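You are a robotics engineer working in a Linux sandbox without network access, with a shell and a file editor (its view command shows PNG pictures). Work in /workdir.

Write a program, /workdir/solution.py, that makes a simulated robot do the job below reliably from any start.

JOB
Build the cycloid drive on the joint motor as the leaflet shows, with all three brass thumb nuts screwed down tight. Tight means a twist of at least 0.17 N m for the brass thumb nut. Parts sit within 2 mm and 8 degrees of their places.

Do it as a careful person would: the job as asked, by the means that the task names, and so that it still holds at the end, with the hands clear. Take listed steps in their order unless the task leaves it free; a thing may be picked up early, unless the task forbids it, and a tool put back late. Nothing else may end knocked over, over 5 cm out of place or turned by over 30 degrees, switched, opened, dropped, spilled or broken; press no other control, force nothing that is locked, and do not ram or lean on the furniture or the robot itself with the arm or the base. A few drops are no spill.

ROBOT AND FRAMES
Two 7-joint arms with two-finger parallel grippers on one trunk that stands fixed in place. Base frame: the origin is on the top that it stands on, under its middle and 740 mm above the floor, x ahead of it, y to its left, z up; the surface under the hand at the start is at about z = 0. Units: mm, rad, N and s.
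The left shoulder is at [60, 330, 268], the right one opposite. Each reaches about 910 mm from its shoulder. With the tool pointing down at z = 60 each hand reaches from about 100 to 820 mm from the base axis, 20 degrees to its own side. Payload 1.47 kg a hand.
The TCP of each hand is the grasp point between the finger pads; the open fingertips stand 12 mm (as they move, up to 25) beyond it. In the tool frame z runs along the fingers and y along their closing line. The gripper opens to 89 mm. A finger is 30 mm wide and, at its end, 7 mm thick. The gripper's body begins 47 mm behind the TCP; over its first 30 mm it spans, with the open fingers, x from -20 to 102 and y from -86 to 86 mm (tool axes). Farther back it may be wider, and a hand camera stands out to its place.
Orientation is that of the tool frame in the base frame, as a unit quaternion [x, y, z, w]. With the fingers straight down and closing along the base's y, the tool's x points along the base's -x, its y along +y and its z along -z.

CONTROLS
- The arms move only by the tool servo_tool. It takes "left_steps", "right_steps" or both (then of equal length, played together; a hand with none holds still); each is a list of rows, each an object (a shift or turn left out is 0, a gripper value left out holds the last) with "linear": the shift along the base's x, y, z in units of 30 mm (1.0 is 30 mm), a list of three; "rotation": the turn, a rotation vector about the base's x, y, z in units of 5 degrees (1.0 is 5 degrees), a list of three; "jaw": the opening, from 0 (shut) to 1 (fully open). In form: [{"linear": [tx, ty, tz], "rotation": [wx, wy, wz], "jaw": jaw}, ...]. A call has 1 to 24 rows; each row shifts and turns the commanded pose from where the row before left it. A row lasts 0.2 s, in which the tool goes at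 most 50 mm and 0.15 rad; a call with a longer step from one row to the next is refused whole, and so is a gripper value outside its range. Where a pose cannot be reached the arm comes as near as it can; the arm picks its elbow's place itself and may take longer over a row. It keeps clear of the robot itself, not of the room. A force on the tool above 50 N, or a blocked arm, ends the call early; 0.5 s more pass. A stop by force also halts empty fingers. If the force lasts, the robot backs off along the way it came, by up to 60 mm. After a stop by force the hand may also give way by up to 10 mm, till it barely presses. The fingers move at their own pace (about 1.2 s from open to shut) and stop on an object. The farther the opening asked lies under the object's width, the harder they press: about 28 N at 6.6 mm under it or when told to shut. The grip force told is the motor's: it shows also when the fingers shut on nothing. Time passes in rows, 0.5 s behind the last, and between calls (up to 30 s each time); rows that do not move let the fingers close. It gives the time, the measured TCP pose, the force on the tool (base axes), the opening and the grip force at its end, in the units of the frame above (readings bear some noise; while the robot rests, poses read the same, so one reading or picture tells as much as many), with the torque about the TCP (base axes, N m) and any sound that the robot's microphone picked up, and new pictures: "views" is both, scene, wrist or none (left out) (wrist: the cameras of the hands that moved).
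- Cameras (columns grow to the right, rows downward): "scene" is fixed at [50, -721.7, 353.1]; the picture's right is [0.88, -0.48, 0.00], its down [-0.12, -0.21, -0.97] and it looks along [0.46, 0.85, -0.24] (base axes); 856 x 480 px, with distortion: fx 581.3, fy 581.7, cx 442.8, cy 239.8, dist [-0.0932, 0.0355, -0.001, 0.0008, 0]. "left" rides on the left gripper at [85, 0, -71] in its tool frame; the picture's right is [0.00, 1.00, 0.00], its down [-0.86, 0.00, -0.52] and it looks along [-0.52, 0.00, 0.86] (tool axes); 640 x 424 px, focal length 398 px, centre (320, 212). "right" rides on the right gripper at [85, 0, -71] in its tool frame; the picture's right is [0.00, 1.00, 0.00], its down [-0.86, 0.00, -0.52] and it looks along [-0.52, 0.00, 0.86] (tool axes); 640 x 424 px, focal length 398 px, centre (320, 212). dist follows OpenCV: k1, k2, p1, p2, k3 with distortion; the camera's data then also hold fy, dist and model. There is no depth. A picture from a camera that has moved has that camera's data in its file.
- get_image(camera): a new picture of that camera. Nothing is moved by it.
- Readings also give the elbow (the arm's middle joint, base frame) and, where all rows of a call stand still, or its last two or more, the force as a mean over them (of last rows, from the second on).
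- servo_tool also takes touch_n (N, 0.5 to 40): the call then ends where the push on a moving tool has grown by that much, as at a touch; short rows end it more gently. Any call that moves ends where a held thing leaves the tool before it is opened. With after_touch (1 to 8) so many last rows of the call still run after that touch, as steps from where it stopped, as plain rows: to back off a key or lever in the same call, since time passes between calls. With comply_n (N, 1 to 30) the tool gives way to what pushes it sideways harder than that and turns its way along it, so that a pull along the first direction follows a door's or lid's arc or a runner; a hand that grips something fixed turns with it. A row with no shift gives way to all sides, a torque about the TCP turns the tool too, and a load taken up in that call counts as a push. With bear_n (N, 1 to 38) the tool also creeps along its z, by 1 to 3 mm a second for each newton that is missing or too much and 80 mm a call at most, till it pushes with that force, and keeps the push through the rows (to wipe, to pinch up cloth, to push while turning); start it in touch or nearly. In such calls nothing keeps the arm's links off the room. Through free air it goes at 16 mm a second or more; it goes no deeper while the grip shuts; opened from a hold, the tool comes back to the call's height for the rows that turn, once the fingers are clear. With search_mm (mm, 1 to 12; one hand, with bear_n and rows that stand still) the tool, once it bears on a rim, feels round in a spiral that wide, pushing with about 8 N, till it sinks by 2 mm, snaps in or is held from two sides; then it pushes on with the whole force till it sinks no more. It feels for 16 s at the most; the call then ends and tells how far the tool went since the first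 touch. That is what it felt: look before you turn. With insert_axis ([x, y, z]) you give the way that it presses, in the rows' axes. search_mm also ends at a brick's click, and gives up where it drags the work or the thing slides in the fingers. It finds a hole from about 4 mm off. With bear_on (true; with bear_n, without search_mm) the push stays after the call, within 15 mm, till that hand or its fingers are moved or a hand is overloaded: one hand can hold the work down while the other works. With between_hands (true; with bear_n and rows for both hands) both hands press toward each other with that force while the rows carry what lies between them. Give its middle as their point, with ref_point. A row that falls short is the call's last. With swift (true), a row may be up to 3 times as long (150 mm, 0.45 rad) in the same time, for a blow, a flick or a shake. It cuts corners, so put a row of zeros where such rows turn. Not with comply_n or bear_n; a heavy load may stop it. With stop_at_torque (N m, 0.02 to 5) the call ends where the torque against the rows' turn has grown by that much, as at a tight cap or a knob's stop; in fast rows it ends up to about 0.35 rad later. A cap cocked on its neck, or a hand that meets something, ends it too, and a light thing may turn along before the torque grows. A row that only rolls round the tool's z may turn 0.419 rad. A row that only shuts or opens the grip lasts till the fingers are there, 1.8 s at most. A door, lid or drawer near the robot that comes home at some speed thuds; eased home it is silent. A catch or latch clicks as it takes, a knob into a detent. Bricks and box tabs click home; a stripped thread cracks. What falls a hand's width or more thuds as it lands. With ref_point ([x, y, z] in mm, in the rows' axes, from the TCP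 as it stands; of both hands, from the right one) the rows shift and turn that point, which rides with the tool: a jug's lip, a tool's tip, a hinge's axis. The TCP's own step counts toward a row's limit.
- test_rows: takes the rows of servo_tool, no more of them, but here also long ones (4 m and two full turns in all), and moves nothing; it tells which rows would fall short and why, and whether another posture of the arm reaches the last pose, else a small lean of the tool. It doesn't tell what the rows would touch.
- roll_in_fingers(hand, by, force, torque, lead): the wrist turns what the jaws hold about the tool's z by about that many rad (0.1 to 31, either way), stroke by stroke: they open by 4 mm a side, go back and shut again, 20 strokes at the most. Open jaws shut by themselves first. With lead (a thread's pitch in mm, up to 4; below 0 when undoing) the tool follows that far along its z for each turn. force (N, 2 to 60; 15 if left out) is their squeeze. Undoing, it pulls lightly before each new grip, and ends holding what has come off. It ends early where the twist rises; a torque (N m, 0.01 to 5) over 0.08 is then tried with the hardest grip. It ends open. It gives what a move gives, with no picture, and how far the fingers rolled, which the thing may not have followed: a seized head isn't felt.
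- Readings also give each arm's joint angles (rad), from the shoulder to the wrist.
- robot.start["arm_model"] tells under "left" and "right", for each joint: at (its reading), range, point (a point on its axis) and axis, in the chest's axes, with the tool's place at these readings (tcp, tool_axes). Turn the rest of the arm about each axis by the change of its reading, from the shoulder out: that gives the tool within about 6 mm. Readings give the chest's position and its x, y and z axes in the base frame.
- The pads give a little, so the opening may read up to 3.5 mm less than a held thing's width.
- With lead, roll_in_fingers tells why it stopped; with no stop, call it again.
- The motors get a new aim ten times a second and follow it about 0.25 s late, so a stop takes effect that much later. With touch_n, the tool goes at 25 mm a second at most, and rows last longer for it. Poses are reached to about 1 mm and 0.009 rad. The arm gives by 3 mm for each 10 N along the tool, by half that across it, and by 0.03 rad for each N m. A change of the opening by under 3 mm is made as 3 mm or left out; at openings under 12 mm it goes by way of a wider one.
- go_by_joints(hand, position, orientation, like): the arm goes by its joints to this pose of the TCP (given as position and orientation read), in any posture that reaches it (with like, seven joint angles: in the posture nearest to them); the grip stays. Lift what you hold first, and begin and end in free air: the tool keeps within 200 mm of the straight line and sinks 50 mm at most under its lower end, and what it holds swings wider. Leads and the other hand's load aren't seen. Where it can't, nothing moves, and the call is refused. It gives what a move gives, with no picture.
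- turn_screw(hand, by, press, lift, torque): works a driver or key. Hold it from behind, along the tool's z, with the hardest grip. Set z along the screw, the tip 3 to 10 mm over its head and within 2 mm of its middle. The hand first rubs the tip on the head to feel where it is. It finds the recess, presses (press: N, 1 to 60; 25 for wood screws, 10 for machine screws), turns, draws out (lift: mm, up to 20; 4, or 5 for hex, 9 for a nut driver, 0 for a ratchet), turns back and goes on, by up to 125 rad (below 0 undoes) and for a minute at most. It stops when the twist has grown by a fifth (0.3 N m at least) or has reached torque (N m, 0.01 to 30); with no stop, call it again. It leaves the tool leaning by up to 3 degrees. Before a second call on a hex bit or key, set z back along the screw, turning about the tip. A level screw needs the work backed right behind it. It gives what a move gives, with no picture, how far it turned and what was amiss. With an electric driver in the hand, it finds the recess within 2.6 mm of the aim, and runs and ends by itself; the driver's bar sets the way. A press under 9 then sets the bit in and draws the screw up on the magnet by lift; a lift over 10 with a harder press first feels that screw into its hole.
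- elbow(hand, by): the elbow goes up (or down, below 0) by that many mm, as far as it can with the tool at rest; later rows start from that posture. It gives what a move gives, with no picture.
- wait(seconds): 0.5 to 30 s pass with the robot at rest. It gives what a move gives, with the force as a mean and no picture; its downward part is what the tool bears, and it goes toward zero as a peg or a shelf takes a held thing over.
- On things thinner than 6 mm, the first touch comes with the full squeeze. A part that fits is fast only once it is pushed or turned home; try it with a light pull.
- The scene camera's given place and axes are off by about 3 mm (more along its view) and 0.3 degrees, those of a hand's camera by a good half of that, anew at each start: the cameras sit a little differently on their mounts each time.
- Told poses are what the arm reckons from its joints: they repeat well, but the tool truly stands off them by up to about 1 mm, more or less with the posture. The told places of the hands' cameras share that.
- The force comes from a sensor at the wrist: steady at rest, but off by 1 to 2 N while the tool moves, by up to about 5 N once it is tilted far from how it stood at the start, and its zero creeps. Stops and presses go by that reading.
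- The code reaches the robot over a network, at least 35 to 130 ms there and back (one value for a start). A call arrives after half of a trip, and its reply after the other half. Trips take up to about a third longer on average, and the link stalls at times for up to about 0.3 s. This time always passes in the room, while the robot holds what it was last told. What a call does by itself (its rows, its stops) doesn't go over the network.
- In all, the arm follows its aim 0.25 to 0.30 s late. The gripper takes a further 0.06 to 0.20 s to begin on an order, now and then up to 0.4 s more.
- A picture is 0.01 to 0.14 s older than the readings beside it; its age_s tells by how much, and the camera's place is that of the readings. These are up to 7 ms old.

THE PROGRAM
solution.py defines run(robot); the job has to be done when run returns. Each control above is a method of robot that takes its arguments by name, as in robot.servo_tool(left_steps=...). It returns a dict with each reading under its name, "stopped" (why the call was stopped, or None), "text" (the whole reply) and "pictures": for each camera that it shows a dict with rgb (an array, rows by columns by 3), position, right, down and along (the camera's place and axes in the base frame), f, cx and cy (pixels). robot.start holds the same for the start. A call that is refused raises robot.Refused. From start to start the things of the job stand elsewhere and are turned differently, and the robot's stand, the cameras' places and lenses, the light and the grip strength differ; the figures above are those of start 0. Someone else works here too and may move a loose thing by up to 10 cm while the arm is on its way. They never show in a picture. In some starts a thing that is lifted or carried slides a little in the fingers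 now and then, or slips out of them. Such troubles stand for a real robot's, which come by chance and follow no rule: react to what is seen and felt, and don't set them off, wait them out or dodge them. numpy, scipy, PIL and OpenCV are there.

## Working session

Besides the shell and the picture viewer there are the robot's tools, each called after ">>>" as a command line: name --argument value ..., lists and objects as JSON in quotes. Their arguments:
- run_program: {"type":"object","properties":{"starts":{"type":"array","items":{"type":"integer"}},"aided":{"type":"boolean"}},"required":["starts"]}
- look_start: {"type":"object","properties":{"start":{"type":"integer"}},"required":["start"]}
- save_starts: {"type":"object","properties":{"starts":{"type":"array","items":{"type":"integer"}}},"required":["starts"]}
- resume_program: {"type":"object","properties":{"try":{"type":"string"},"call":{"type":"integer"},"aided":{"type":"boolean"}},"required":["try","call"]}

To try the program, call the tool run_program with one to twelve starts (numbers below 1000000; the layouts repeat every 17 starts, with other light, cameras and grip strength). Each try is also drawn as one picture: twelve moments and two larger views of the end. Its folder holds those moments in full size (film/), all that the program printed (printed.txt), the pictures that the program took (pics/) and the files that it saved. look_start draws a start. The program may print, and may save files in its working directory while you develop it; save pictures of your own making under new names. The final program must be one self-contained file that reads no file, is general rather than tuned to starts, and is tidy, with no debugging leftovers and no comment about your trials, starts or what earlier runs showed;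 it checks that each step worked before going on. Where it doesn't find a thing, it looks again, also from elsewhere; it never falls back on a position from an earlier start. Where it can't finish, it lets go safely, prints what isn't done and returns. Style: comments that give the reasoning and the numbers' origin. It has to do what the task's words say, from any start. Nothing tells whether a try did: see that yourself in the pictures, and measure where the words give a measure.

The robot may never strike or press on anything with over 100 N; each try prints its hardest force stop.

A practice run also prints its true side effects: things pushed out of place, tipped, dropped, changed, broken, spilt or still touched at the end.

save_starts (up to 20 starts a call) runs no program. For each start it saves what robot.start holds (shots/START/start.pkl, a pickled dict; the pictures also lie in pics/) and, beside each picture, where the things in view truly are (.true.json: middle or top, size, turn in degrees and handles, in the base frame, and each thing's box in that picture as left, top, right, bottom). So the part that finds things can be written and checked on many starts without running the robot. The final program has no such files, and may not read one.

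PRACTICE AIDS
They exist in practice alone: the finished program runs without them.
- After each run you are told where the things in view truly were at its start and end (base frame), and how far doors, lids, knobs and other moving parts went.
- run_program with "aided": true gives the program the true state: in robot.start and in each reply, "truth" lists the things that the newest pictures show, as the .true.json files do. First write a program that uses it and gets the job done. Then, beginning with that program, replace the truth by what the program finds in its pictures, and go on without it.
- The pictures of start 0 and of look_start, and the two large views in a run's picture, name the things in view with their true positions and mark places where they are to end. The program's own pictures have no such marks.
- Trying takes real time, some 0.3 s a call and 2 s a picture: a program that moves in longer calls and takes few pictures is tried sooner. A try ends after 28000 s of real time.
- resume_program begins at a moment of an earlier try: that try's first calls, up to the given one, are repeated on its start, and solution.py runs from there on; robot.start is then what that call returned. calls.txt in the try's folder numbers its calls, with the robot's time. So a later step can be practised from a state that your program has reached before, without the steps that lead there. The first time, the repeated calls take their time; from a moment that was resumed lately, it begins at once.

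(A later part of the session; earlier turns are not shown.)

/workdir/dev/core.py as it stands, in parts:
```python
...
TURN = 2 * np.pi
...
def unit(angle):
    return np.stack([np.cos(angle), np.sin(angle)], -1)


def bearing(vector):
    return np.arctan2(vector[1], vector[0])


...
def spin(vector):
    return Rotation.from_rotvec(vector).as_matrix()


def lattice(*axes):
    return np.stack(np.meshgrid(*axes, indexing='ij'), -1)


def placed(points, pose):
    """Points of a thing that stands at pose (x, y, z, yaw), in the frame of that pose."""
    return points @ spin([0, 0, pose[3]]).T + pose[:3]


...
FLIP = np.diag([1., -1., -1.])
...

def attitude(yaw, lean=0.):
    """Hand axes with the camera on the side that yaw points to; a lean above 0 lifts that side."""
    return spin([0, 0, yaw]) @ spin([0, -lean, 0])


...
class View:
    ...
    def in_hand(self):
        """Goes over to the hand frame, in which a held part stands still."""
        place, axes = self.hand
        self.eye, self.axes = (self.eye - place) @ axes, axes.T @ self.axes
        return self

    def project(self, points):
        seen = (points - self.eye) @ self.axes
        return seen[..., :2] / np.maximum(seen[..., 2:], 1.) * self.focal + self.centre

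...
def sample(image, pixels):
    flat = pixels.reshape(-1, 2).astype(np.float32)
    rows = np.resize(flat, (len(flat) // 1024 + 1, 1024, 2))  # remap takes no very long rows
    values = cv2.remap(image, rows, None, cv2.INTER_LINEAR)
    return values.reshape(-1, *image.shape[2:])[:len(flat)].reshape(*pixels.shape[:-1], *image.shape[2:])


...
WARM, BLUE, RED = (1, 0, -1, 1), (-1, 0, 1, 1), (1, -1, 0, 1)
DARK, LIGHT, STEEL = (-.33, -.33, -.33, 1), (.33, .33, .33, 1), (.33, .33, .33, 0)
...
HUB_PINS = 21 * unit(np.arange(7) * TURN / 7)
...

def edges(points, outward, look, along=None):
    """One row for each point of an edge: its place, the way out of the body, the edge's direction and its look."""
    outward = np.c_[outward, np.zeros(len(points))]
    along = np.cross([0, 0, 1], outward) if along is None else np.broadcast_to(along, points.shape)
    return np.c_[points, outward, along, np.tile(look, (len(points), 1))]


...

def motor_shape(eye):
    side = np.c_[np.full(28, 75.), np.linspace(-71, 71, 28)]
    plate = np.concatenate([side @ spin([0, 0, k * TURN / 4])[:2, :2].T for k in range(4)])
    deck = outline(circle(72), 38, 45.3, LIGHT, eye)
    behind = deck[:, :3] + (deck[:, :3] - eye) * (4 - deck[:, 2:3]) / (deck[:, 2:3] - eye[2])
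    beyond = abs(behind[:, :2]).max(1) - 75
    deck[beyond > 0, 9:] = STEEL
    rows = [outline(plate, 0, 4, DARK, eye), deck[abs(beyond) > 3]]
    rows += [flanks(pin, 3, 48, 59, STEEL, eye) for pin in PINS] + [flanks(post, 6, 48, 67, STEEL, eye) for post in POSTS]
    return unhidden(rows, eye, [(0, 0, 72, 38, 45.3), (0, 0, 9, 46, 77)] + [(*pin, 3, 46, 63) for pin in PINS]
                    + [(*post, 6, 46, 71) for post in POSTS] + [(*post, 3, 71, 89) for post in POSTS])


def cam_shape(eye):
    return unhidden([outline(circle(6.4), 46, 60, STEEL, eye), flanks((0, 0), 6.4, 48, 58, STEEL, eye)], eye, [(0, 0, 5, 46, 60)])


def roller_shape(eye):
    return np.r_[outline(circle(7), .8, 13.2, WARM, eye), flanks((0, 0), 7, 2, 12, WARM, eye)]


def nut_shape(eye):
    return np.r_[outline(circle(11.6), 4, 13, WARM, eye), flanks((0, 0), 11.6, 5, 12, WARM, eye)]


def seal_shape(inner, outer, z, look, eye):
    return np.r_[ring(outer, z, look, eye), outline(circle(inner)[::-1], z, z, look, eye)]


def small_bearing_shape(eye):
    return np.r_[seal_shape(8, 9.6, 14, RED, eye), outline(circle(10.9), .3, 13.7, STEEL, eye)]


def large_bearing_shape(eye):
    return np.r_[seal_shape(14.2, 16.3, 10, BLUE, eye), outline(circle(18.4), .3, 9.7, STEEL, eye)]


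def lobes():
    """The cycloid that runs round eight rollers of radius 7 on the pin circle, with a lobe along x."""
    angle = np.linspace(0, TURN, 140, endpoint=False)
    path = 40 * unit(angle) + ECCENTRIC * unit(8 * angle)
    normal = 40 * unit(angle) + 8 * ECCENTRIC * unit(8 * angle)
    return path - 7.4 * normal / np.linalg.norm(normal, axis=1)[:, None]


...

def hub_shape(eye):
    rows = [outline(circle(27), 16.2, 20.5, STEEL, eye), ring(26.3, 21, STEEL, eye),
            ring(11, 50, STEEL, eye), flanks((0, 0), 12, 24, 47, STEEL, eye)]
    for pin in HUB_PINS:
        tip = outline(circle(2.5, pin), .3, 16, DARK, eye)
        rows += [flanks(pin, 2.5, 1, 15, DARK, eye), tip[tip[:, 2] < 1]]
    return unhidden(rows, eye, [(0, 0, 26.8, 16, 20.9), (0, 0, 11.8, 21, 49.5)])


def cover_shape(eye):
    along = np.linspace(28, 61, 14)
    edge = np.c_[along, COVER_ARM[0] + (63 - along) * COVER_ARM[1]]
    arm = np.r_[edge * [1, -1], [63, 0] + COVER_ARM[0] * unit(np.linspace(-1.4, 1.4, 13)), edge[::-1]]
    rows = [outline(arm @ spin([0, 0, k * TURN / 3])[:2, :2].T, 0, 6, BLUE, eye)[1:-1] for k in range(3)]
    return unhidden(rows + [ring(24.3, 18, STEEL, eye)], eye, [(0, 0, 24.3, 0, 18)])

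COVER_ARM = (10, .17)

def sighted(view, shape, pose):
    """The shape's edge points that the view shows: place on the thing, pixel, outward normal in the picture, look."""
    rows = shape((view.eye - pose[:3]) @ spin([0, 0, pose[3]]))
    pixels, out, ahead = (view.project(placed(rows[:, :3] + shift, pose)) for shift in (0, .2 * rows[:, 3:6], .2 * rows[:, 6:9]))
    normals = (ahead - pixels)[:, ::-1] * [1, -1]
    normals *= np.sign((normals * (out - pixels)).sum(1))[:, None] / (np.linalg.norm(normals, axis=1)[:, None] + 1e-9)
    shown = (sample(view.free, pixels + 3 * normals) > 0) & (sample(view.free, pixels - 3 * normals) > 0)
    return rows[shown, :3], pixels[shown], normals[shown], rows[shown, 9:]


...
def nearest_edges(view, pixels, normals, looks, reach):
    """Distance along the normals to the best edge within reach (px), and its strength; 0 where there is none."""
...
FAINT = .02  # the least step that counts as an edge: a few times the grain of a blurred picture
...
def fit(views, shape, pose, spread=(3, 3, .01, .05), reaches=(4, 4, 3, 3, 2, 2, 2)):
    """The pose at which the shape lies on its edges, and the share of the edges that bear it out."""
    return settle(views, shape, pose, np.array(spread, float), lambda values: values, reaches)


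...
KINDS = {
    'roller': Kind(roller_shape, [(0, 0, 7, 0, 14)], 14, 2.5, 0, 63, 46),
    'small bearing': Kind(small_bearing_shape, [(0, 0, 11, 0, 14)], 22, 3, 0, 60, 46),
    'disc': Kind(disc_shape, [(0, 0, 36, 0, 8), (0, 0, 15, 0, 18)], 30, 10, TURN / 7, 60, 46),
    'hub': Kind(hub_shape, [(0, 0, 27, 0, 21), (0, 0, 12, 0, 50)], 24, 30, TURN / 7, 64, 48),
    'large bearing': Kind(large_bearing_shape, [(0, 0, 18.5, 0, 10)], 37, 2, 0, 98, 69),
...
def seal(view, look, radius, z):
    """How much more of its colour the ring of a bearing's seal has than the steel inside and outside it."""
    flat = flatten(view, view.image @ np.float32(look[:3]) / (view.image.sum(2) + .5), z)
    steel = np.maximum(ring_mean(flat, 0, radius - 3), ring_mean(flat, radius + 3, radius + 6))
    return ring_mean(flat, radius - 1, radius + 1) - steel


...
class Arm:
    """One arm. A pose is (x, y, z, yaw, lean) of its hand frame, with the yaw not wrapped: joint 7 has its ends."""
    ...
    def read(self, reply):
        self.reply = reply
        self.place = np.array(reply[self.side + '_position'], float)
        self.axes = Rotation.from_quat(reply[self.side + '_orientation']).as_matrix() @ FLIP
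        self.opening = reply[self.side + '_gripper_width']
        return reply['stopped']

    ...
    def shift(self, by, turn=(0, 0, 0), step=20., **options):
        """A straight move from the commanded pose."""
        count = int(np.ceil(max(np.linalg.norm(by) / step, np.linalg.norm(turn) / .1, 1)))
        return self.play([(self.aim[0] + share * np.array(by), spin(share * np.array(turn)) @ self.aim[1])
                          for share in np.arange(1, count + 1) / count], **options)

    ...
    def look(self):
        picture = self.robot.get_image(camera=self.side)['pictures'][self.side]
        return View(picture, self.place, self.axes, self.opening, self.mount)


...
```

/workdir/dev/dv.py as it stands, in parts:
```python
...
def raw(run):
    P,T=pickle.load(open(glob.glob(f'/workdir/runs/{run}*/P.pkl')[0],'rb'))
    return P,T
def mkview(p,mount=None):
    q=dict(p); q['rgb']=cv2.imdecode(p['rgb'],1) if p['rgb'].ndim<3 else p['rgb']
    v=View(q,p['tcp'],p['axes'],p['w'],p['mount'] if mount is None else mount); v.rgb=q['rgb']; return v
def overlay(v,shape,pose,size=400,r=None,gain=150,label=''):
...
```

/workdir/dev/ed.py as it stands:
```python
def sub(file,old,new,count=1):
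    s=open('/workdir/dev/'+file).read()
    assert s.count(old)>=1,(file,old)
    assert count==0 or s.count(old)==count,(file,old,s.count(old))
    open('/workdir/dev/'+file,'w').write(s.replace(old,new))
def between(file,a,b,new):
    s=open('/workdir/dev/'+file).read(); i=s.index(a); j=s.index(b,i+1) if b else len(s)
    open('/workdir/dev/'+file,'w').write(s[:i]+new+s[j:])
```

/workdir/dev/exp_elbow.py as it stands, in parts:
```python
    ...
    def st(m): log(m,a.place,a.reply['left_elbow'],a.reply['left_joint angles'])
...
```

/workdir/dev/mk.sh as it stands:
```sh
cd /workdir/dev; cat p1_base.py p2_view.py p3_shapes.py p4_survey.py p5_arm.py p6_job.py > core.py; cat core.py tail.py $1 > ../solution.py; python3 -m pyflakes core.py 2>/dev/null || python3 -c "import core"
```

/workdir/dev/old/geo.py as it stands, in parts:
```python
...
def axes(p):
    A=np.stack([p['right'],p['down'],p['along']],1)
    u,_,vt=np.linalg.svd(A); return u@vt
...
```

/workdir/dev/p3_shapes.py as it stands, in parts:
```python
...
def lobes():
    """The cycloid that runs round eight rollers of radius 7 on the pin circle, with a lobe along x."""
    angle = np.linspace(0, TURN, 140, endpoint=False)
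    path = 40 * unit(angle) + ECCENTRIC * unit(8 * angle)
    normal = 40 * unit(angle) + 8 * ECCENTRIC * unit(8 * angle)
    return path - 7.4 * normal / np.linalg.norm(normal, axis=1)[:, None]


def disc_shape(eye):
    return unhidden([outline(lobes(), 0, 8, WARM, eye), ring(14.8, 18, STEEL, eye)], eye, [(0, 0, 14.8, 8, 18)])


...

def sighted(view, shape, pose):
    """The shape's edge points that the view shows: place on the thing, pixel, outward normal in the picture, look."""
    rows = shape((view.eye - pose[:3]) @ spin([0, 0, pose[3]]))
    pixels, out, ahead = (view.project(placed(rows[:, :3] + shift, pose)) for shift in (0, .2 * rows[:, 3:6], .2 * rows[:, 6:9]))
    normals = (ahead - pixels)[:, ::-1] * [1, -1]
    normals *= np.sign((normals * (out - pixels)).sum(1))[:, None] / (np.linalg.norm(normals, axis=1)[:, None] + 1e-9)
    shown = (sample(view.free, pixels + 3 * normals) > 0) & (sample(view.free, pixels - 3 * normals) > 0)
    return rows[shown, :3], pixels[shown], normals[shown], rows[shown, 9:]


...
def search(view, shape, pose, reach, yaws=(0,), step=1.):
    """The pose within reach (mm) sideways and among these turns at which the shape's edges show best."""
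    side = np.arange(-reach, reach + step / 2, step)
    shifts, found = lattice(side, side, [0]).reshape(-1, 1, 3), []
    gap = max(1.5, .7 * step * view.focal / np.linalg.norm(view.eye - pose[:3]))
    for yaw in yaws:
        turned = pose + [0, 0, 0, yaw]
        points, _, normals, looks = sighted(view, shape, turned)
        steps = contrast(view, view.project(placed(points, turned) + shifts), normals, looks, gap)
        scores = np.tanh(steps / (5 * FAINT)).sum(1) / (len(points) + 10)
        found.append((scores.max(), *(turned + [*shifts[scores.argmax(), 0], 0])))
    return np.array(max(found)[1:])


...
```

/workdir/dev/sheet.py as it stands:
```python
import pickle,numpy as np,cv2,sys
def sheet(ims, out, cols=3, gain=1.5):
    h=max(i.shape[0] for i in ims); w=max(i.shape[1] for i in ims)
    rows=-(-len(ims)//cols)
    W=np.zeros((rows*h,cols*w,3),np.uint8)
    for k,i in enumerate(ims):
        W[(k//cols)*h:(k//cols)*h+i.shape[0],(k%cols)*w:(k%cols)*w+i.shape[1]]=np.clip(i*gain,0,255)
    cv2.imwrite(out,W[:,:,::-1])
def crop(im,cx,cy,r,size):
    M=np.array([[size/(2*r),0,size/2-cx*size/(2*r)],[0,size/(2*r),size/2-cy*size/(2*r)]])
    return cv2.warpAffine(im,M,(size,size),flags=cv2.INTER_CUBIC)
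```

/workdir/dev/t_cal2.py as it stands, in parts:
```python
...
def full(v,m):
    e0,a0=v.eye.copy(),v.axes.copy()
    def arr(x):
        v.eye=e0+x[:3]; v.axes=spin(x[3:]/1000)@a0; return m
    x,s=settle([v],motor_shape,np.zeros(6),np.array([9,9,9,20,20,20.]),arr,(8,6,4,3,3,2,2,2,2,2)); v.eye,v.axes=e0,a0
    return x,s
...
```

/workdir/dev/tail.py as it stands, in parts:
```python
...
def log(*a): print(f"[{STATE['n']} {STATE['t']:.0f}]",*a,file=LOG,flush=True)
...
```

```bash
cd /workdir/dev; cp core.py core_v1.py; cat > e.py <<'E'
from ed import *
sub('p1_base.py','''def placed(points, pose):
    """Points of a thing that stands at pose (x, y, z, yaw), in the frame of that pose."""
    return points @ spin([0, 0, pose[3]]).T + pose[:3]
''','''def attitude(yaw, lean=0., twist=0.):
    """Axes turned by twist about z, then leant by lifting the side that x points to, then turned by yaw."""
    return Rotation.from_euler('ZYZ', [yaw, -lean, twist]).as_matrix()


def placed(points, pose):
    """Where the points of a thing are when it stands at the pose (x, y, z, yaw[, lean[, twist]])."""
    return points @ attitude(*pose[3:]).T + pose[:3]


def pose_of(place, axes):
    """The pose with these axes; a lean about y alone is told as such, with no yaw."""
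    up = axes[:, 2]
    yaw = bearing(-up) if abs(up[1]) > .05 else 0.
    lean = np.arctan2(-unit(yaw) @ up[:2], up[2])
    return np.r_[place, yaw, lean, bearing(axes[:, 0] @ attitude(yaw, lean))]
''')
between('p1_base.py','''

def attitude(yaw, lean=0.):''',None,'')
between('p3_shapes.py','def edges(','def motor_shape','''def edges(points, outward, look, rise=0., along=None):
    """One row for each point of an edge: its place, the way out of the body, the edge's direction and its look."""
    outward = np.c_[outward, np.full(len(points), rise)]
    along = np.cross([0, 0, 1], outward) if along is None else np.broadcast_to(along, points.shape)
    return np.c_[points, outward, along, np.tile(look, (len(points), 1))]


def curve_normals(curve):
    step = np.roll(curve, -1, 0) - np.roll(curve, 1, 0)
    return step[:, ::-1] * [1, -1] / np.linalg.norm(step, axis=1)[:, None]


def outline(curve, bottom, top, look, eye, ends=slice(None)):
    """Silhouette of a prism on an anticlockwise curve: the rims where just one of wall and end face shows."""
    curve, outward, rows = curve[ends], curve_normals(curve)[ends], []
    facing = ((eye[:2] - curve) * outward).sum(1) > 0
    for z, rise in ((bottom, -1), (top, 1)):
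        rim = facing != ((eye[2] - z) * rise > 0)
        rows.append(edges(np.c_[curve, np.full(len(curve), z)], outward, look, rise / 2)[rim])
    return np.concatenate(rows)


def circle(radius, centre=(0, 0)):
    return centre + radius * unit(np.linspace(0, TURN, int(12 + 2.5 * abs(radius)), endpoint=False))


def ring(radius, z, look, eye):
    """A circle on the top of a thing or, at z = 0, on its underside. With a radius below 0 the look lies outside it."""
    curve = circle(radius)
    rows = edges(np.c_[curve, np.full(len(curve), z)], curve / radius, look)
    return rows[:len(rows) if (eye[2] - z) * (1 if z else -1) > .2 * np.hypot(*eye[:2]) else 0]


def flanks(centre, radius, bottom, top, look, eye):
    """The two straight edges of a cylinder's silhouette; none where it is seen nearly end on."""
    to_eye = eye[:2] - centre
    distance = np.hypot(*to_eye)
    count = int((top - bottom) / 2.5 + 2) if distance > radius + .15 * abs(eye[2] - top) else 0
    outward = unit(bearing(to_eye) + np.repeat([-1, 1], count) * np.arccos(min(radius / distance, 1)))
    return edges(np.c_[centre + radius * outward, np.tile(np.linspace(bottom, top, count), 2)], outward, look, along=[0, 0, 1])


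def barrel(radius, bottom, top, look, eye, centre=(0, 0)):
    """The whole silhouette of a cylinder."""
    return np.r_[outline(circle(radius, centre), bottom, top, look, eye), flanks(centre, radius, bottom + 1, top - 1, look, eye)]


def unhidden(rows, eye, cylinders):
    """Those edge points that none of the cylinders (x, y, radius, bottom, top) hides."""
    rows, (x, y, radius, bottom, top) = np.concatenate(rows), np.array(cylinders, float).T
    start = rows[:, None, :3] + .8 * rows[:, None, 3:6] + .002 * (eye - rows[:, None, :3])
    ray, offset = eye - start, np.c_[x, y] - start[..., :2]
    enter, leave = np.sort([(z - start[..., 2]) / (ray[..., 2] + 1e-9) for z in (bottom, top)], 0).clip(0, 1)
    nearest = np.clip((offset * ray[..., :2]).sum(2) / (ray[..., :2] ** 2).sum(2), enter, leave)
    miss = np.linalg.norm(offset - nearest[..., None] * ray[..., :2], axis=2)
    return rows[~((leave > enter) & (miss < radius)).any(1)]


''')
between('p3_shapes.py','def cam_shape','def lobes','''def cam_shape(eye):
    return unhidden([barrel(6.4, 46, 60, STEEL, eye)], eye, [(0, 0, 5, 46, 60)])


def roller_shape(eye):
    return np.concatenate([barrel(7, .6, 13.4, WARM, eye)] + [ring(4.5, z, DARK, eye) for z in (0, 14)])


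def nut_shape(eye):
    rows = [barrel(11.7, 5.5, 12.5, WARM, eye), barrel(8, .4, 4.5, WARM, eye), ring(7.6, 0, STEEL, eye)]
    return unhidden(rows + [ring(3, z, DARK, eye) for z in (0, 13)], eye, [(0, 0, 11.5, 5.5, 12.5), (0, 0, 7.8, .4, 5.5)])


def bearing_shape(eye, radius, height, seal, colour):
    return np.concatenate([barrel(radius, .4, height - .4, STEEL, eye)]
                          + [ring(rim, z, colour, eye) for rim in (-seal[0], seal[1]) for z in (0, height)])


def small_bearing_shape(eye):
    return bearing_shape(eye, 11, 14, (8, 9.6), RED)


def large_bearing_shape(eye):
    return bearing_shape(eye, 18.5, 10, (14.2, 16.3), BLUE)


''')
between('p3_shapes.py','def hub_shape','COVER_ARM = ','''def hub_shape(eye):
    rows = [barrel(27, 16.2, 20.5, STEEL, eye), ring(26.3, 21, STEEL, eye), ring(11, 50, STEEL, eye), flanks((0, 0), 12, 24, 47, STEEL, eye)]
    return unhidden(rows + [barrel(2.5, .3, 17, DARK, eye, pin) for pin in HUB_PINS], eye, [(0, 0, 26.8, 15.5, 20.9), (0, 0, 11.8, 21, 49.5)])


def cover_shape(eye):
    along = np.linspace(28, 61, 14)
    edge = np.c_[along, COVER_ARM[0] + (63 - along) * COVER_ARM[1]]
    arm = np.r_[edge * [1, -1], [63, 0] + COVER_ARM[0] * unit(np.linspace(-1.4, 1.4, 13)), edge[::-1]]
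    rows = [outline(arm @ spin([0, 0, k * TURN / 3])[:2, :2].T, 0, 6, BLUE, eye, slice(1, -1)) for k in range(3)]
    return unhidden(rows + [ring(24.3, 18, STEEL, eye)], eye, [(0, 0, 24.3, 0, 18)])


''')
sub('p3_shapes.py',"rows = shape((view.eye - pose[:3]) @ spin([0, 0, pose[3]]))","rows = shape((view.eye - pose[:3]) @ attitude(*pose[3:]))")
E
python3 e.py; sh mk.sh; cat > t_dims.py <<'E'
# residuals per edge group (radius, height), regressed into changes of radius and height
exec(open('/workdir/dev/dv.py').read())
import collections
names=sys.argv[1].split(','); runs=['013']+[f'015_start{i}' for i in (0,2,3,4,5,6)]
D=collections.defaultdict(list); shares=collections.defaultdict(list)
for r in runs:
    P,T=raw(r)
    for n,p in P.items():
        for name,p0,p1,sh,hand in p.get('fits',[]):
            if name not in names or p1[2]>10 or (r=='015_start5' and 368<n<383): continue
            v=mkview(p)
            if hand: v.in_hand()
            shape=KINDS[name].shape; pose=np.r_[p1[:3],0,0,p1[3]]
            if hand: pose[2]=p0[2]
            pose,s=fit([v],shape,pose,(3,3,.01,1e-4,1e-4,.05)); shares[name,hand].append(s)
            if s<.3: continue
            rows=shape((v.eye-pose[:3])@attitude(*pose[3:]))
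            pts,px,nm,lk=sighted(v,shape,pose); sh,st=nearest_edges(v,px,nm,lk,2.5)
            rad=np.hypot(*pts[:,:2].T); out=np.c_[pts[:,:2]/rad[:,None],0*rad]
            a=((v.project(placed(pts+.1*out,pose))-px)*nm).sum(1)*10; b=((v.project(placed(pts+[0,0,.1],pose))-px)*nm).sum(1)*10
            for i in range(len(pts)):
                key=(round(rad[i],1),round(pts[i,2],1) if abs(b[i])>1e-2 or abs(a[i])<1e-2 else 'flank') if name not in('cover','disc') or abs(pts[i,2]-18)<.1 else ('body',round(pts[i,2],1))
                if name=='hub' and rad[i]>18 and rad[i]<24: key=('pins',0)
                D[name,key].append((a[i],b[i],sh[i],st[i]))
for k,v in sorted(D.items(),key=str):
    v=np.array(v); ok=v[:,3]>2*FAINT
    if ok.sum()<40: continue
    A=np.c_[v[ok,:2]]; y=v[ok,2]; x=np.zeros(2)
    for _ in range(8):
        w=1/(1+((y-A@x)/.7)**2); x=np.linalg.solve((A.T*w)@A+np.eye(2)*.02*len(y),(A.T*w)@y)
    print(k,len(v),f'seen {ok.mean():.2f} dr {x[0]:.2f} dz {x[1]:.2f} mad {np.median(abs(y-A@x)):.2f}')
for k,v in shares.items(): print(k,len(v),np.percentile(v,[0,10,50,90]))
E
python3 t_dims.py "roller,nut,small bearing,large bearing,hub,disc,cover"
```

```text
('cover', ('body', np.float64(0.0))) 982 seen 0.80 dr -0.06 dz 0.33 mad 0.86
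('cover', ('body', np.float64(6.0))) 1376 seen 0.94 dr 0.17 dz 0.15 mad 0.69
('cover', (np.float64(24.3), np.float64(18.0))) 1464 seen 0.86 dr -0.07 dz -0.12 mad 0.37
('disc', ('body', np.float64(0.0))) 1272 seen 0.96 dr -0.29 dz 0.09 mad 0.30
('disc', ('body', np.float64(8.0))) 1558 seen 0.99 dr -0.23 dz -0.30 mad 0.24
('disc', (np.float64(14.8), np.float64(18.0))) 975 seen 0.92 dr -0.29 dz 0.07 mad 0.41
('hub', ('pins', 0)) 744 seen 0.50 dr 0.28 dz 0.79 mad 0.53
('hub', (np.float64(11.0), np.float64(50.0))) 1154 seen 0.92 dr 0.00 dz -0.02 mad 0.30
('hub', (np.float64(12.0), 'flank')) 383 seen 0.77 dr -0.08 dz 0.00 mad 0.55
('hub', (np.float64(26.3), np.float64(21.0))) 2017 seen 0.87 dr 0.34 dz 0.19 mad 0.70
('hub', (np.float64(27.0), 'flank')) 172 seen 0.98 dr -0.08 dz -0.00 mad 0.39
('hub', (np.float64(27.0), np.float64(16.2))) 1144 seen 0.84 dr -0.25 dz -0.24 mad 0.39
('hub', (np.float64(27.0), np.float64(20.5))) 950 seen 0.91 dr -0.16 dz -0.06 mad 0.45
('large bearing', (np.float64(14.2), np.float64(10.0))) 1261 seen 1.00 dr 0.16 dz 0.02 mad 0.31
('large bearing', (np.float64(16.3), np.float64(10.0))) 1295 seen 0.98 dr -0.05 dz 0.02 mad 0.26
('large bearing', (np.float64(18.5), 'flank')) 111 seen 0.89 dr -0.18 dz 0.00 mad 0.70
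('large bearing', (np.float64(18.5), np.float64(0.4))) 624 seen 0.76 dr -0.19 dz 0.24 mad 0.32
('large bearing', (np.float64(18.5), np.float64(9.6))) 735 seen 0.77 dr -0.71 dz 0.23 mad 0.36
('nut', (np.float64(11.7), 'flank')) 286 seen 0.99 dr -0.20 dz 0.00 mad 0.13
('nut', (np.float64(11.7), np.float64(12.5))) 1178 seen 1.00 dr -0.29 dz 0.45 mad 0.19
('nut', (np.float64(11.7), np.float64(5.5))) 1110 seen 0.98 dr -0.32 dz -0.63 mad 0.32
('nut', (np.float64(3.0), np.float64(13.0))) 1250 seen 0.96 dr 0.48 dz 0.25 mad 0.33
('nut', (np.float64(8.0), np.float64(0.4))) 431 seen 0.88 dr 1.50 dz 1.80 mad 0.44
('roller', (np.float64(4.5), np.float64(14.0))) 5038 seen 0.76 dr -0.59 dz 0.04 mad 0.23
('roller', (np.float64(7.0), 'flank')) 1481 seen 0.98 dr -0.33 dz 0.00 mad 0.26
('roller', (np.float64(7.0), np.float64(0.6))) 2702 seen 0.95 dr -0.30 dz 0.18 mad 0.21
('roller', (np.float64(7.0), np.float64(13.4))) 2701 seen 0.98 dr -0.33 dz -0.24 mad 0.17
('small bearing', (np.float64(11.0), 'flank')) 202 seen 0.75 dr -0.12 dz 0.00 mad 0.62
('small bearing', (np.float64(11.0), np.float64(0.4))) 483 seen 0.73 dr -0.09 dz 0.27 mad 0.22
('small bearing', (np.float64(11.0), np.float64(13.6))) 495 seen 0.92 dr -0.54 dz -0.06 mad 0.36
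('small bearing', (np.float64(8.0), np.float64(14.0))) 920 seen 1.00 dr 0.09 dz 0.01 mad 0.29
('small bearing', (np.float64(9.6), np.float64(14.0))) 929 seen 1.00 dr 0.01 dz 0.04 mad 0.25
('roller', False) 120 [0.53 0.7  0.77 0.89]
('roller', True) 107 [0.22 0.73 0.82 0.89]
('small bearing', False) 16 [0.68 0.69 0.77 0.8 ]
('small bearing', True) 13 [0.77 0.84 0.89 0.93]
('disc', False) 12 [0.82 0.84 0.88 0.93]
('disc', True) 12 [0.78 0.8  0.84 0.87]
('hub', False) 16 [0.53 0.54 0.63 0.75]
('hub', True) 21 [0.55 0.57 0.61 0.78]
('large bearing', False) 14 [0.67 0.69 0.78 0.82]
('large bearing', True) 13 [0.32 0.57 0.92 0.96]
('cover', False) 12 [0.57 0.58 0.69 0.83]
('cover', True) 13 [0.2  0.33 0.55 0.62]
('nut', False) 34 [0.66 0.77 0.84 0.93]
('nut', True) 33 [0.07 0.65 0.69 0.73]
```

```bash
cd /workdir/dev; cat > e.py <<'E'
from ed import *
sub('p3_shapes.py',"[barrel(7, .6, 13.4, WARM, eye)] + [ring(4.5, z, DARK, eye)","[barrel(6.7, .7, 13.2, WARM, eye)] + [ring(3.9, z, DARK, eye)")
sub('p3_shapes.py',"barrel(11.7, 5.5, 12.5, WARM, eye), barrel(8, .4, 4.5, WARM, eye)","barrel(11.45, 4.8, 12.9, WARM, eye), barrel(7.8, .4, 4, WARM, eye)")
sub('p3_shapes.py',"[ring(3, z, DARK, eye) for z in (0, 13)], eye, [(0, 0, 11.5, 5.5, 12.5), (0, 0, 7.8, .4, 5.5)])","[ring(3.5, z, DARK, eye) for z in (0, 13)], eye, [(0, 0, 11.4, 4, 12.5), (0, 0, 7.6, .4, 5)])")
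sub('p3_shapes.py',"barrel(radius, .4, height - .4, STEEL, eye)","barrel(radius - .2, .6, height - .8, STEEL, eye)")
sub('p3_shapes.py',"(14.2, 16.3)","(14.3, 16.3)")
sub('p3_shapes.py',"path - 7.4 *","path - 7.65 *")
sub('p3_shapes.py',"outline(lobes(), 0, 8, WARM, eye), ring(14.8, 18, STEEL, eye)","outline(lobes(), 0, 7.7, WARM, eye), ring(14.5, 18, STEEL, eye)")
sub('p3_shapes.py',"barrel(27, 16.2, 20.5, STEEL, eye), ring(26.3, 21, STEEL, eye)","barrel(26.8, 16, 20.5, STEEL, eye), ring(26.4, 21, STEEL, eye)")
sub('p3_shapes.py',"barrel(2.5, .3, 17, DARK, eye, pin)","barrel(2.5, .6, 17, DARK, eye, pin)")
E
python3 e.py; sh mk.sh; cat > t1.py <<'E'
exec(open('/workdir/dev/dv.py').read())
runs=['013']+[f'015_start{i}' for i in (2,3,4,5,6)]; L=[]
for r in runs:
    P,T=raw(r)
    for n,p in P.items():
        for name,p0,p1,sh,hand in p.get('fits',[]):
            if name=='cover' and not hand and p1[2]<10: L.append((mkview(p),np.r_[p1[:3],0,0,p1[3]]))
ims=[]
for v,pose in L[:4]:
    g=lattice(np.arange(-45,80,.25),np.arange(-70,70,.25),[6])[:,:,0]
    im=np.ascontiguousarray(np.clip(sample(v.image,v.project(placed(g,pose)))*200,0,255).astype(np.uint8))
    for q in cover_shape(np.array([0,0,1e4])): cv2.circle(im,(int((q[1]+70)*4),int((q[0]+45)*4)),1,(0,255,0),-1)
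    ims.append(im)
sheet(ims,'/workdir/pics/s.png',2,1)
for a in (9.3,9.6,10):
    for b in (.1,.125,.15,.17):
        COVER_ARM=(a,b); print(a,b,np.mean([fit([v],cover_shape,p,(3,3,.01,1e-4,1e-4,.05))[1] for v,p in L]).round(3),end=' | ')
    print()
E
python3 t1.py
```

```text
9.3 0.1 0.556 | 9.3 0.125 0.623 | 9.3 0.15 0.651 | 9.3 0.17 0.642 | 
9.6 0.1 0.61 | 9.6 0.125 0.705 | 9.6 0.15 0.725 | 9.6 0.17 0.674 | 
10 0.1 0.725 | 10 0.125 0.799 | 10 0.15 0.793 | 10 0.17 0.698 | 
```

View /workdir/pics/s.png

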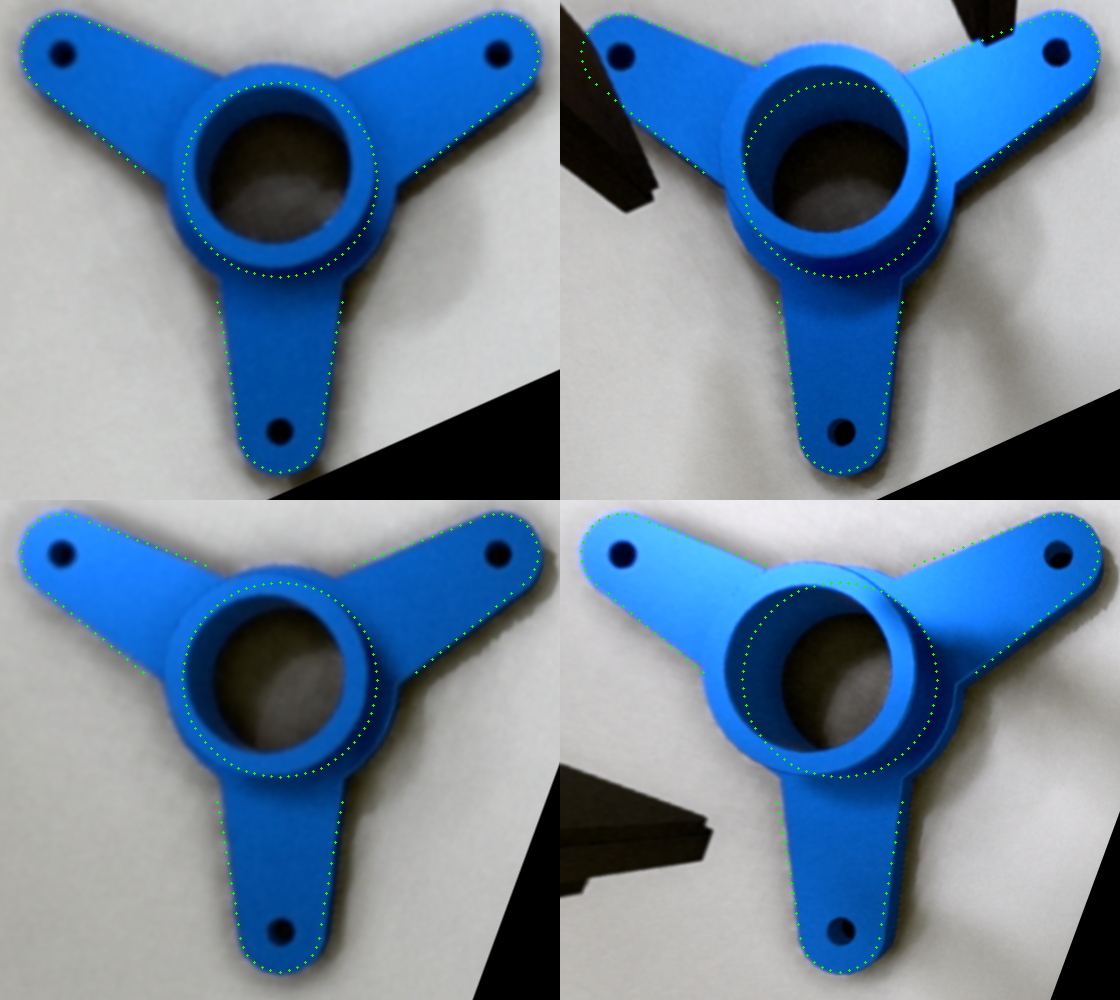

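```bash
cd /workdir/dev; cat > e.py <<'E'
from ed import *
between('p3_shapes.py','def cover_shape','def sighted','''def cover_shape(eye):
    along = np.linspace(28, 61, 14)
    edge = np.c_[along, np.interp(along, [28, 63], [14.7, 10.2])]
    arm = np.r_[edge * [1, -1], [63, 0] + 10.2 * unit(np.linspace(-1.4, 1.4, 13)), edge[::-1]]
    rows = [outline(arm @ attitude(k * TURN / 3)[:2, :2].T, 0, 6, BLUE, eye, slice(1, -1)) for k in range(3)]
    return np.r_[unhidden(rows, eye, [(0, 0, 24.3, 0, 18)]), ring(24.3, 18, STEEL, eye), ring(19.4, 18, STEEL, eye)]


''')
sub('p3_shapes.py',"turned = pose + [0, 0, 0, yaw]","turned = np.r_[pose[:-1], pose[-1] + yaw]")
sub('p3_shapes.py',"found.append((scores.max(), *(turned + [*shifts[scores.argmax(), 0], 0])))","found.append((scores.max(), *(turned[:3] + shifts[scores.argmax(), 0]), *turned[3:]))")
E
python3 e.py; sh mk.sh; python3 t_dims.py cover; cat > t1.py <<'E'
exec(open('/workdir/dev/dv.py').read())
import collections
runs=['013']+[f'015_start{i}' for i in (0,2,3,4,5,6)]; L=collections.defaultdict(list)
for r in runs:
    P,T=raw(r); last=None
    for n,p in P.items():
        for name,p0,p1,sh,hand in p.get('fits',[]):
            if not hand: first=True; continue
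            if r=='013' and name=='hub' or p['w']<5: continue
            v=mkview(p).in_hand(); shape=KINDS[name].shape
            start=np.r_[p0[:3],0,0,p1[3]] if first else last
            s0=search(v,shape,start,5)
            a,sa=fit([v],shape,s0,(2,1,.5,1e-4,1e-4,.05)); b,sb=fit([v],shape,a,(2,1,1,1e-4,.1,.05))
            t=min(p['truth'] or [],key=lambda t:np.linalg.norm(t['centre']-p['tcp']+[0,0,20]),default=None)
            tc=(t['centre']-p['tcp'])@p['axes'] if t else None
            L[name,first].append(np.r_[a[:3]-start[:3],b[4],sa,sb])
            if sa<.55 or abs(b[4])>.07 or np.abs(a[:2]-start[:2]).max()>1.5: print(r,n,name,first,'d',(a-start)[[0,1,2,5]],f'{sa:.2f} lean {b[4]:.2f} {sb:.2f}',tc,t and t['tilt'])
            first=False; last=a
for k,v in L.items(): v=np.array(v); print(k,len(v),np.median(v,0),np.median(abs(v-np.median(v,0)),0)*1.5)
E
python3 t1.py
```

```text
('cover', ('body', np.float64(0.0))) 946 seen 0.96 dr 0.04 dz 0.32 mad 0.43
('cover', ('body', np.float64(6.0))) 1337 seen 1.00 dr 0.06 dz 0.17 mad 0.41
('cover', (np.float64(19.4), np.float64(18.0))) 1376 seen 0.89 dr -0.53 dz 0.12 mad 0.35
('cover', (np.float64(24.3), np.float64(18.0))) 1415 seen 0.88 dr -0.06 dz -0.25 mad 0.44
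('cover', False) 12 [0.64 0.66 0.78 0.9 ]
('cover', True) 13 [0.14 0.28 0.67 0.71]
015_start0 55 roller True d [ 0.11  1.52  0.09 -0.  ] 0.76 lean 0.00 0.76 [ -1.4    0.59 -21.5 ] 0
015_start0 262 roller False d [ 0.17 -1.75 -0.03  0.  ] 0.84 lean 0.00 0.84 [  1.18  -0.05 -20.5 ] 0
015_start3 149 roller False d [-0.34 -1.68 -0.02  0.  ] 0.89 lean 0.00 0.87 [ -1.31  -0.47 -21.21] 0
015_start4 231 roller False d [-0.03 -1.54 -0.01  0.  ] 0.79 lean -0.00 0.80 [ -0.29  -0.46 -20.5 ] 0
015_start5 54 roller True d [ 2.01 -0.4  -0.2   0.  ] 0.89 lean -0.03 0.89 [  0.05   0.24 -21.8 ] 1
015_start5 305 cover False d [-3.06  0.1   0.28  0.01] 0.58 lean 0.00 0.57 [ 13.8   -2.58 -20.43] 0
015_start5 377 nut True d [ 2.06 -0.87 -0.15  0.  ] 0.48 lean 0.02 0.48 [ -2.41   0.54 -21.61] 180
015_start5 380 nut False d [-0.26 -0.02 -0.12  0.  ] 0.45 lean 0.02 0.47 [ -3.04  -0.14 -21.61] 180
015_start6 334 large bearing False d [ 2.74 -0.09 -0.87  0.  ] 0.48 lean 0.02 0.77 None None
015_start6 342 large bearing False d [-1.91  0.29 -1.18  0.01] 0.72 lean 0.02 0.78 None None
('roller', True) 55 [ 0.07 -0.08 -0.08 -0.01  0.85  0.86] [0.29 0.85 0.07 0.01 0.05 0.04]
('roller', False) 52 [-0.05  0.12 -0.07 -0.    0.85  0.84] [0.57 0.3  0.06 0.   0.06 0.05]
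('small bearing', True) 7 [ 0.25 -0.28  0.33 -0.    0.92  0.92] [0.38 0.47 0.18 0.   0.02 0.02]
('small bearing', False) 6 [ 0.64  0.33  0.17 -0.    0.91  0.91] [0.41 0.41 0.1  0.   0.02 0.02]
('disc', True) 6 [ 0.07 -0.5   0.16  0.    0.86  0.86] [0.37 0.25 0.18 0.   0.04 0.03]
('disc', False) 6 [ 0.09  0.17  0.04 -0.    0.81  0.81] [0.35 0.21 0.04 0.   0.02 0.02]
('large bearing', True) 6 [ 0.44 -0.41  0.3  -0.    0.92  0.93] [0.48 0.62 0.31 0.   0.04 0.04]
('large bearing', False) 7 [-0.04 -0.07 -0.04  0.    0.84  0.84] [0.45 0.16 0.37 0.01 0.12 0.09]
('cover', True) 6 [ 0.31 -0.03  0.12  0.    0.69  0.71] [0.13 0.37 0.11 0.   0.02 0.03]
('cover', False) 7 [ 0.01 -0.1   0.08 -0.    0.63  0.63] [0.41 0.29 0.29 0.01 0.03 0.04]
('nut', True) 17 [ 0.38 -0.19 -0.04  0.03  0.88  0.9 ] [0.3  0.41 0.07 0.01 0.03 0.03]
('nut', False) 17 [ 0.05  0.01 -0.05  0.03  0.88  0.88] [0.38 0.27 0.05 0.01 0.03 0.03]
('hub', True) 5 [ 0.14 -0.3   0.06  0.    0.79  0.79] [0.11 0.86 0.22 0.   0.03 0.05]
('hub', False) 5 [-0.09 -0.27  0.03 -0.    0.64  0.64] [0.87 0.09 0.36 0.   0.07 0.07]
```

```bash
cd /workdir/dev; cat > t1.py <<'E'
exec(open('/workdir/dev/dv.py').read())
P,T=raw('015_start0')
for n in (55,127,130,146,149,164,167,185,259,262):
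    p=P[n]; v=mkview(p).in_hand(); name,p0,p1,sh,hand=p['fits'][0]
    a,s=fit([v],roller_shape,np.r_[p1[:3],0,0,0],(2,2,.3,1e-4,1e-4,.05))
    print(n,v.eye,Rotation.from_matrix(v.axes).as_euler('zyx',degrees=True),a[:3],v.project(a[None,:3]+[0,0,14]),p['w'],p.get('age_s'))
print(p.keys())
P,T=raw('015_start6'); ims=[]
for n in P:
    p=P[n]
    if 328<n<346 and p.get('fits') and p['fits'][0][4]:
        v=mkview(p).in_hand(); name,p0,p1,sh,hand=p['fits'][0]
        a,s=fit([v],large_bearing_shape,np.r_[p1[:3],0,0,0],(3,1,3,1e-4,.1,.05)); print(n,p0,a,s); ims.append(overlay(v,large_bearing_shape,a,400))
sheet(ims,'/workdir/pics/s.png',3,1)
E
python3 t1.py; sed -n '/^\[33[0-9]/,/^\[35[0-9]/p' ../runs/015_start6/log.txt | cut -c1-180;  sed -n '/^\[29[4-9]/,/^\[31[0-9]/p' ../runs/015_start5/log.txt | cut -c1-180
```

```text
55 [87.08  1.02 71.17] [  89.94  -31.06 -179.95] [ -0.37   1.52 -28.33] [[317.96 314.96]] 13.9 0.019
127 [85.67  0.34 71.24] [  89.95  -31.12 -179.95] [ -0.29   0.85 -27.88] [[317.95 311.88]] 13.6 0.026
130 [85.66  0.51 71.35] [  89.97  -31.11 -179.97] [ -0.43   0.95 -27.95] [[318.09 311.83]] 13.6 0.025
146 [85.68 -0.07 70.99] [ 89.93 -31.17 179.91] [  0.58   0.17 -28.67] [[318.11 308.03]] 13.6 0.039
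149 [85.52 -0.14 71.35] [ 89.96 -31.13 179.98] [  0.02   0.22 -28.79] [[318.14 308.16]] 13.6 0.025
164 [85.42  0.38 71.32] [  89.93  -31.18 -179.9 ] [ -1.1    1.   -28.01] [[317.79 312.29]] 13.9 0.034
167 [85.55  0.2  71.09] [ 89.96 -31.26 179.99] [ -1.08   0.63 -28.15] [[317.91 312.14]] 13.9 0.041
185 [85.85  0.75 71.38] [  89.97  -31.21 -179.91] [ -0.95   1.31 -28.13] [[317.99 312.28]] 13.6 0.036
259 [85.77  0.69 71.31] [  90.02  -31.15 -179.92] [  0.86   1.29 -27.44] [[317.91 309.98]] 13.9 0.025
262 [85.87 -0.78 71.17] [ 89.93 -31.18 179.98] [  0.94  -0.46 -27.55] [[318.2  309.88]] 13.9 0.035
dict_keys(['position', 'right', 'down', 'along', 'f', 'cx', 'cy', 'age_s', 'rgb', 'tcp', 'axes', 'w', 'side', 'mount', 'truth', 'fits'])
331 [ -0.4    0.   -25.92  -1.26] [  0.36   0.   -24.92  -0.     0.     0.  ] 0.8175182481751825
334 [ -0.31  -0.01 -25.61  -1.26] [  0.69   0.19 -29.07  -0.     0.01   0.  ] 0.7931034482758621
342 [  2.81  -0.23 -26.37  -1.26] [  0.26   0.24 -28.43   0.     0.02   0.  ] 0.7746478873239436
[331 448] locate large bearing from [ -0.4    0.   -25.92  -1.26] d [ 0.09 -0.01  0.32 -0.  ] share 0.88
[334 450] locate large bearing from [ -0.31  -0.01 -25.61  -1.26] d [ 3.12 -0.22 -0.76  0.  ] share 0.39
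[338 453] home_in [-0.6   1.02 -0.37]
[339 454]    servo_tool right {'touch_n': 4} [334.2, 28.5, 128.3] [-0.2, -0.1, 0.3] 36.4 stopped in row 3 (right hand): the force on the tool changed by as much as was asked; the  
[340 459]    servo_tool right {'bear_n': 12, 'search_mm': 3} [335.7, 30.4, 98.5] [-0.1, -0.7, 1.8] 36.4 stopped in row 4 (right hand): it sank and bears again, or is held from two 
[342 460] locate large bearing from [  2.81  -0.23 -26.37  -1.26] d [-2.24  0.49 -1.4   0.  ] share 0.85
[347 467]    servo_tool right {'touch_n': 4} [335.4, 30.0, 98.4] [1.7, 2.9, 0.2] 36.4 stopped in row 13 (right hand): the force on the tool changed by as much as was asked; the []
[347 467] insert large bearing True yaw 1.00 proud 3.8 off [ 0.09 -0.08] w 36.4
[350 470] locate large bearing from [335.21  29.91  69.    -0.  ] d [ 0.02  0.07  0.36 -0.  ] share 0.59
[295 389] locate cover from [  0.25   0.   -31.9   -0.28] d [ 0.02 -0.29  0.05 -0.  ] share 0.56
[298 392] locate cover from [  0.28  -0.29 -31.86  -0.28] d [ 0.91  3.07 -0.01  0.  ] share 0.23
[302 396]    servo_tool right {'touch_n': 4} [336.0, -19.5, 120.6] [-0.3, 0.4, 0.9] 48.0 stopped in row 4 (right hand): the force on the tool changed by as much as was asked; the  
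[305 414] locate cover from [  0.28  -0.29 -31.86  -0.28] d [0.39 3.08 0.02 0.  ] share 0.21
[308 418]    servo_tool right {'touch_n': 4} [335.0, -19.3, 118.0] [0.1, 0.6, 0.2] 48.0 stopped in row 5 (right hand): the force on the tool changed by as much as was asked; the  [
[309 427]    servo_tool right {'bear_n': 12, 'search_mm': 3} [336.8, -20.1, 100.2] [-0.2, 0.6, 1.5] 48.0 stopped in row 4 (right hand): it sank and bears again, or is held from two
[309 427] insert cover True yaw 0.28 proud -2.7 off [ 1.57 -0.36] w 48.0
[312 429] locate cover from [335.56 -19.97  71.    -0.  ] d [ 1.12 -0.37  0.11  0.  ] share 0.70
```

```bash
cd /workdir/dev; cat > exp_settle.py <<'E'
def _run(robot):
    a=Arm(robot,'left')
    def st(m):
        p0=a.place.copy(); r=robot.get_image(camera='left'); c=np.array(r['pictures']['left']['position'])
        has='left_position' in r
        w=robot.wait(seconds=1); p2=np.array(w['left_position']); r2=robot.get_image(camera='left'); c2=np.array(r2['pictures']['left']['position'])
        ax=Rotation.from_quat(w['left_orientation']).as_matrix()@FLIP
        log(m,'aim',a.aim[0],'reply',p0-a.aim[0],'img',np.array(r['left_position'])-a.aim[0] if has else None,'wait',p2-a.aim[0],'cam',(c-p0)@a.axes,(c2-p2)@ax,c2-c)
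    log(list(robot.get_image(camera='left').keys()))
    st('start')
    for by,turn in (([0,0,-50],0),([0,-60,0],0),([40,0,0],.5),([0,0,30],0),([0,60,0],-1),([1,0,0],0),([0,0,12],0)):
        a.shift(by,[0,0,turn]); st(str(by))
E
sh mk.sh exp_settle.py
```

```text
(no output)
```

>>> resume_program --try "runs/016_start7" --call 4

```text
start 7: the program ran to its end; ended at 35 s after 32 calls; force stops 0; side effects: none; picture: runs/017_start7/film.png
truly, at the start (base frame, mm): bronze roller middle [513.0, 153.0, 7.0], turned 140.0 degrees; bronze roller middle [417.0, 346.0, 7.0], turned 89.0 degrees; bronze roller middle [234.0, 119.0, 7.0], turned 41.0 degrees; bronze roller middle [316.0, 421.0, 7.0], turned 105.0 degrees; bronze roller middle [449.0, 231.0, 7.0], turned -173.0 degrees; bronze roller middle [158.0, 63.0, 7.0], turned 61.0 degrees; bronze roller middle [505.0, 92.0, 7.0], turned -112.0 degrees; small bearing middle [459.0, 21.0, 7.0], turned 28.0 degrees; large bearing middle [382.0, -236.0, 5.0], turned -10.0 degrees; lobed disc middle [501.0, -83.0, 9.0], turned 169.0 degrees; output hub middle [400.0, -108.0, 25.0], turned 35.0 degrees; three-armed cover middle [246.0, -39.0, 9.0], turned -100.0 degrees; brass thumb nut middle [463.0, 287.0, 7.0], turned -166.0 degrees; brass thumb nut middle [505.0, 6.0, 7.0], turned 107.0 degrees; brass thumb nut middle [297.0, 303.0, 7.0], turned 42.0 degrees; cycloid drive leaflet middle [664.0, 130.0, 133.0], turned -90.0 degrees
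truly, at the end (base frame, mm): bronze roller middle [513.0, 153.0, 7.0], turned 140.0 degrees; bronze roller middle [154.0, 377.0, 7.0], turned -79.0 degrees; bronze roller middle [417.0, 346.0, 7.0], turned 89.0 degrees; bronze roller middle [234.0, 119.0, 7.0], turned 41.0 degrees; bronze roller middle [316.0, 421.0, 7.0], turned 105.0 degrees; bronze roller middle [449.0, 231.0, 7.0], turned -173.0 degrees; bronze roller middle [158.0, 63.0, 7.0], turned 61.0 degrees; bronze roller middle [505.0, 92.0, 7.0], turned -112.0 degrees; small bearing middle [459.0, 21.0, 7.0], turned 28.0 degrees; large bearing middle [382.0, -236.0, 5.0], turned -10.0 degrees; lobed disc middle [501.0, -83.0, 9.0], turned 169.0 degrees; output hub middle [400.0, -108.0, 25.0], turned 35.0 degrees; three-armed cover middle [246.0, -39.0, 9.0], turned -100.0 degrees; brass thumb nut middle [463.0, 287.0, 7.0], turned -166.0 degrees; brass thumb nut middle [505.0, 6.0, 7.0], turned 107.0 degrees; brass thumb nut middle [297.0, 303.0, 7.0], turned 42.0 degrees
```

```bash
cd /workdir/runs; cut -c1-260 017_start7/log.txt
```

```text
[1 0] ['stopped', 'text', 'taken', 'pictures']
[3 14]    wait right {'seconds': 1} [399.6, -340.2, 338.6] [-0.1, 0.1, 0.0] 88.8  []
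[4 14] start aim [399.9 340.1 329.9] reply [0. 0. 0.] img None wait [-0.1  0.  -0.1] cam [85.12  0.8  70.77] [85.12  0.6  70.87] [-0.1 -0.2  0. ]
[7 17]    wait right {'seconds': 1} [399.7, -340.2, 338.6] [-0.1, 0.1, 0.0] 88.8  []
[8 17] [0, 0, -50] aim [399.9 340.1 279.9] reply [0.6 0.1 0.6] img None wait [ 0.4 -0.2 -0.2] cam [84.72  0.82 70.17] [84.73  0.92 70.97] [-0.2 -0.2  0. ]
[11 20]    wait right {'seconds': 1} [399.6, -340.2, 338.6] [-0.1, 0.1, 0.1] 88.8  []
[12 20] [0, -60, 0] aim [399.9 280.1 279.9] reply [ 0.2 -0.8  0. ] img None wait [ 0.2 -0.5  0. ] cam [84.62  0.86 70.67] [84.63  0.92 70.77] [0.  0.5 0.1]
[15 23]    wait right {'seconds': 1} [399.7, -340.2, 338.6] [-0.1, 0.1, 0.1] 88.8  []
[16 23] [40, 0, 0] aim [439.9 280.1 279.9] reply [0.4 0.  0.1] img None wait [ 0.4 -0.1  0.3] cam [85.27  0.61 70.38] [85.44  0.77 70.51] [ 0.1 -0.2  0.5]
[19 26]    wait right {'seconds': 1} [399.6, -340.2, 338.6] [-0.1, 0.0, 0.0] 88.8  []
[20 26] [0, 0, 30] aim [439.9 280.1 309.9] reply [ 0.2 -0.1  0.2] img None wait [ 0.4 -0.2  0.1] cam [85.36  1.04 70.81] [85.36  1.04 70.81] [ 0.2 -0.1 -0.1]
[23 30]    wait right {'seconds': 1} [399.7, -340.2, 338.6] [-0.1, 0.0, 0.0] 88.8  []
[24 30] [0, 60, 0] aim [439.9 340.1 309.9] reply [ 0.3 -0.2  0. ] img None wait [0.4 0.1 0.1] cam [84.59  0.69 70.93] [84.64  0.66 70.93] [0.2 0.4 0.1]
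[27 33]    wait right {'seconds': 1} [399.7, -340.2, 338.6] [0.0, 0.1, 0.0] 88.8  []
[28 33] [1, 0, 0] aim [440.9 340.1 309.9] reply [ 0.3 -0.4 -0.2] img None wait [ 0.3 -0.4 -0.1] cam [84.55  0.61 70.93] [84.46  0.57 70.93] [-0.1  0.   0.1]
[31 35]    wait right {'seconds': 1} [399.6, -340.2, 338.6] [-0.2, 0.1, 0.0] 88.8  []
[32 35] [0, 0, 12] aim [440.9 340.1 321.9] reply [ 0.  -0.4  0. ] img None wait [ 0.1 -0.4 -0.2] cam [84.59  0.75 70.53] [84.59  0.75 70.53] [ 0.1  0.  -0.2]
[32 35] cpu 0.21498729099999997
```

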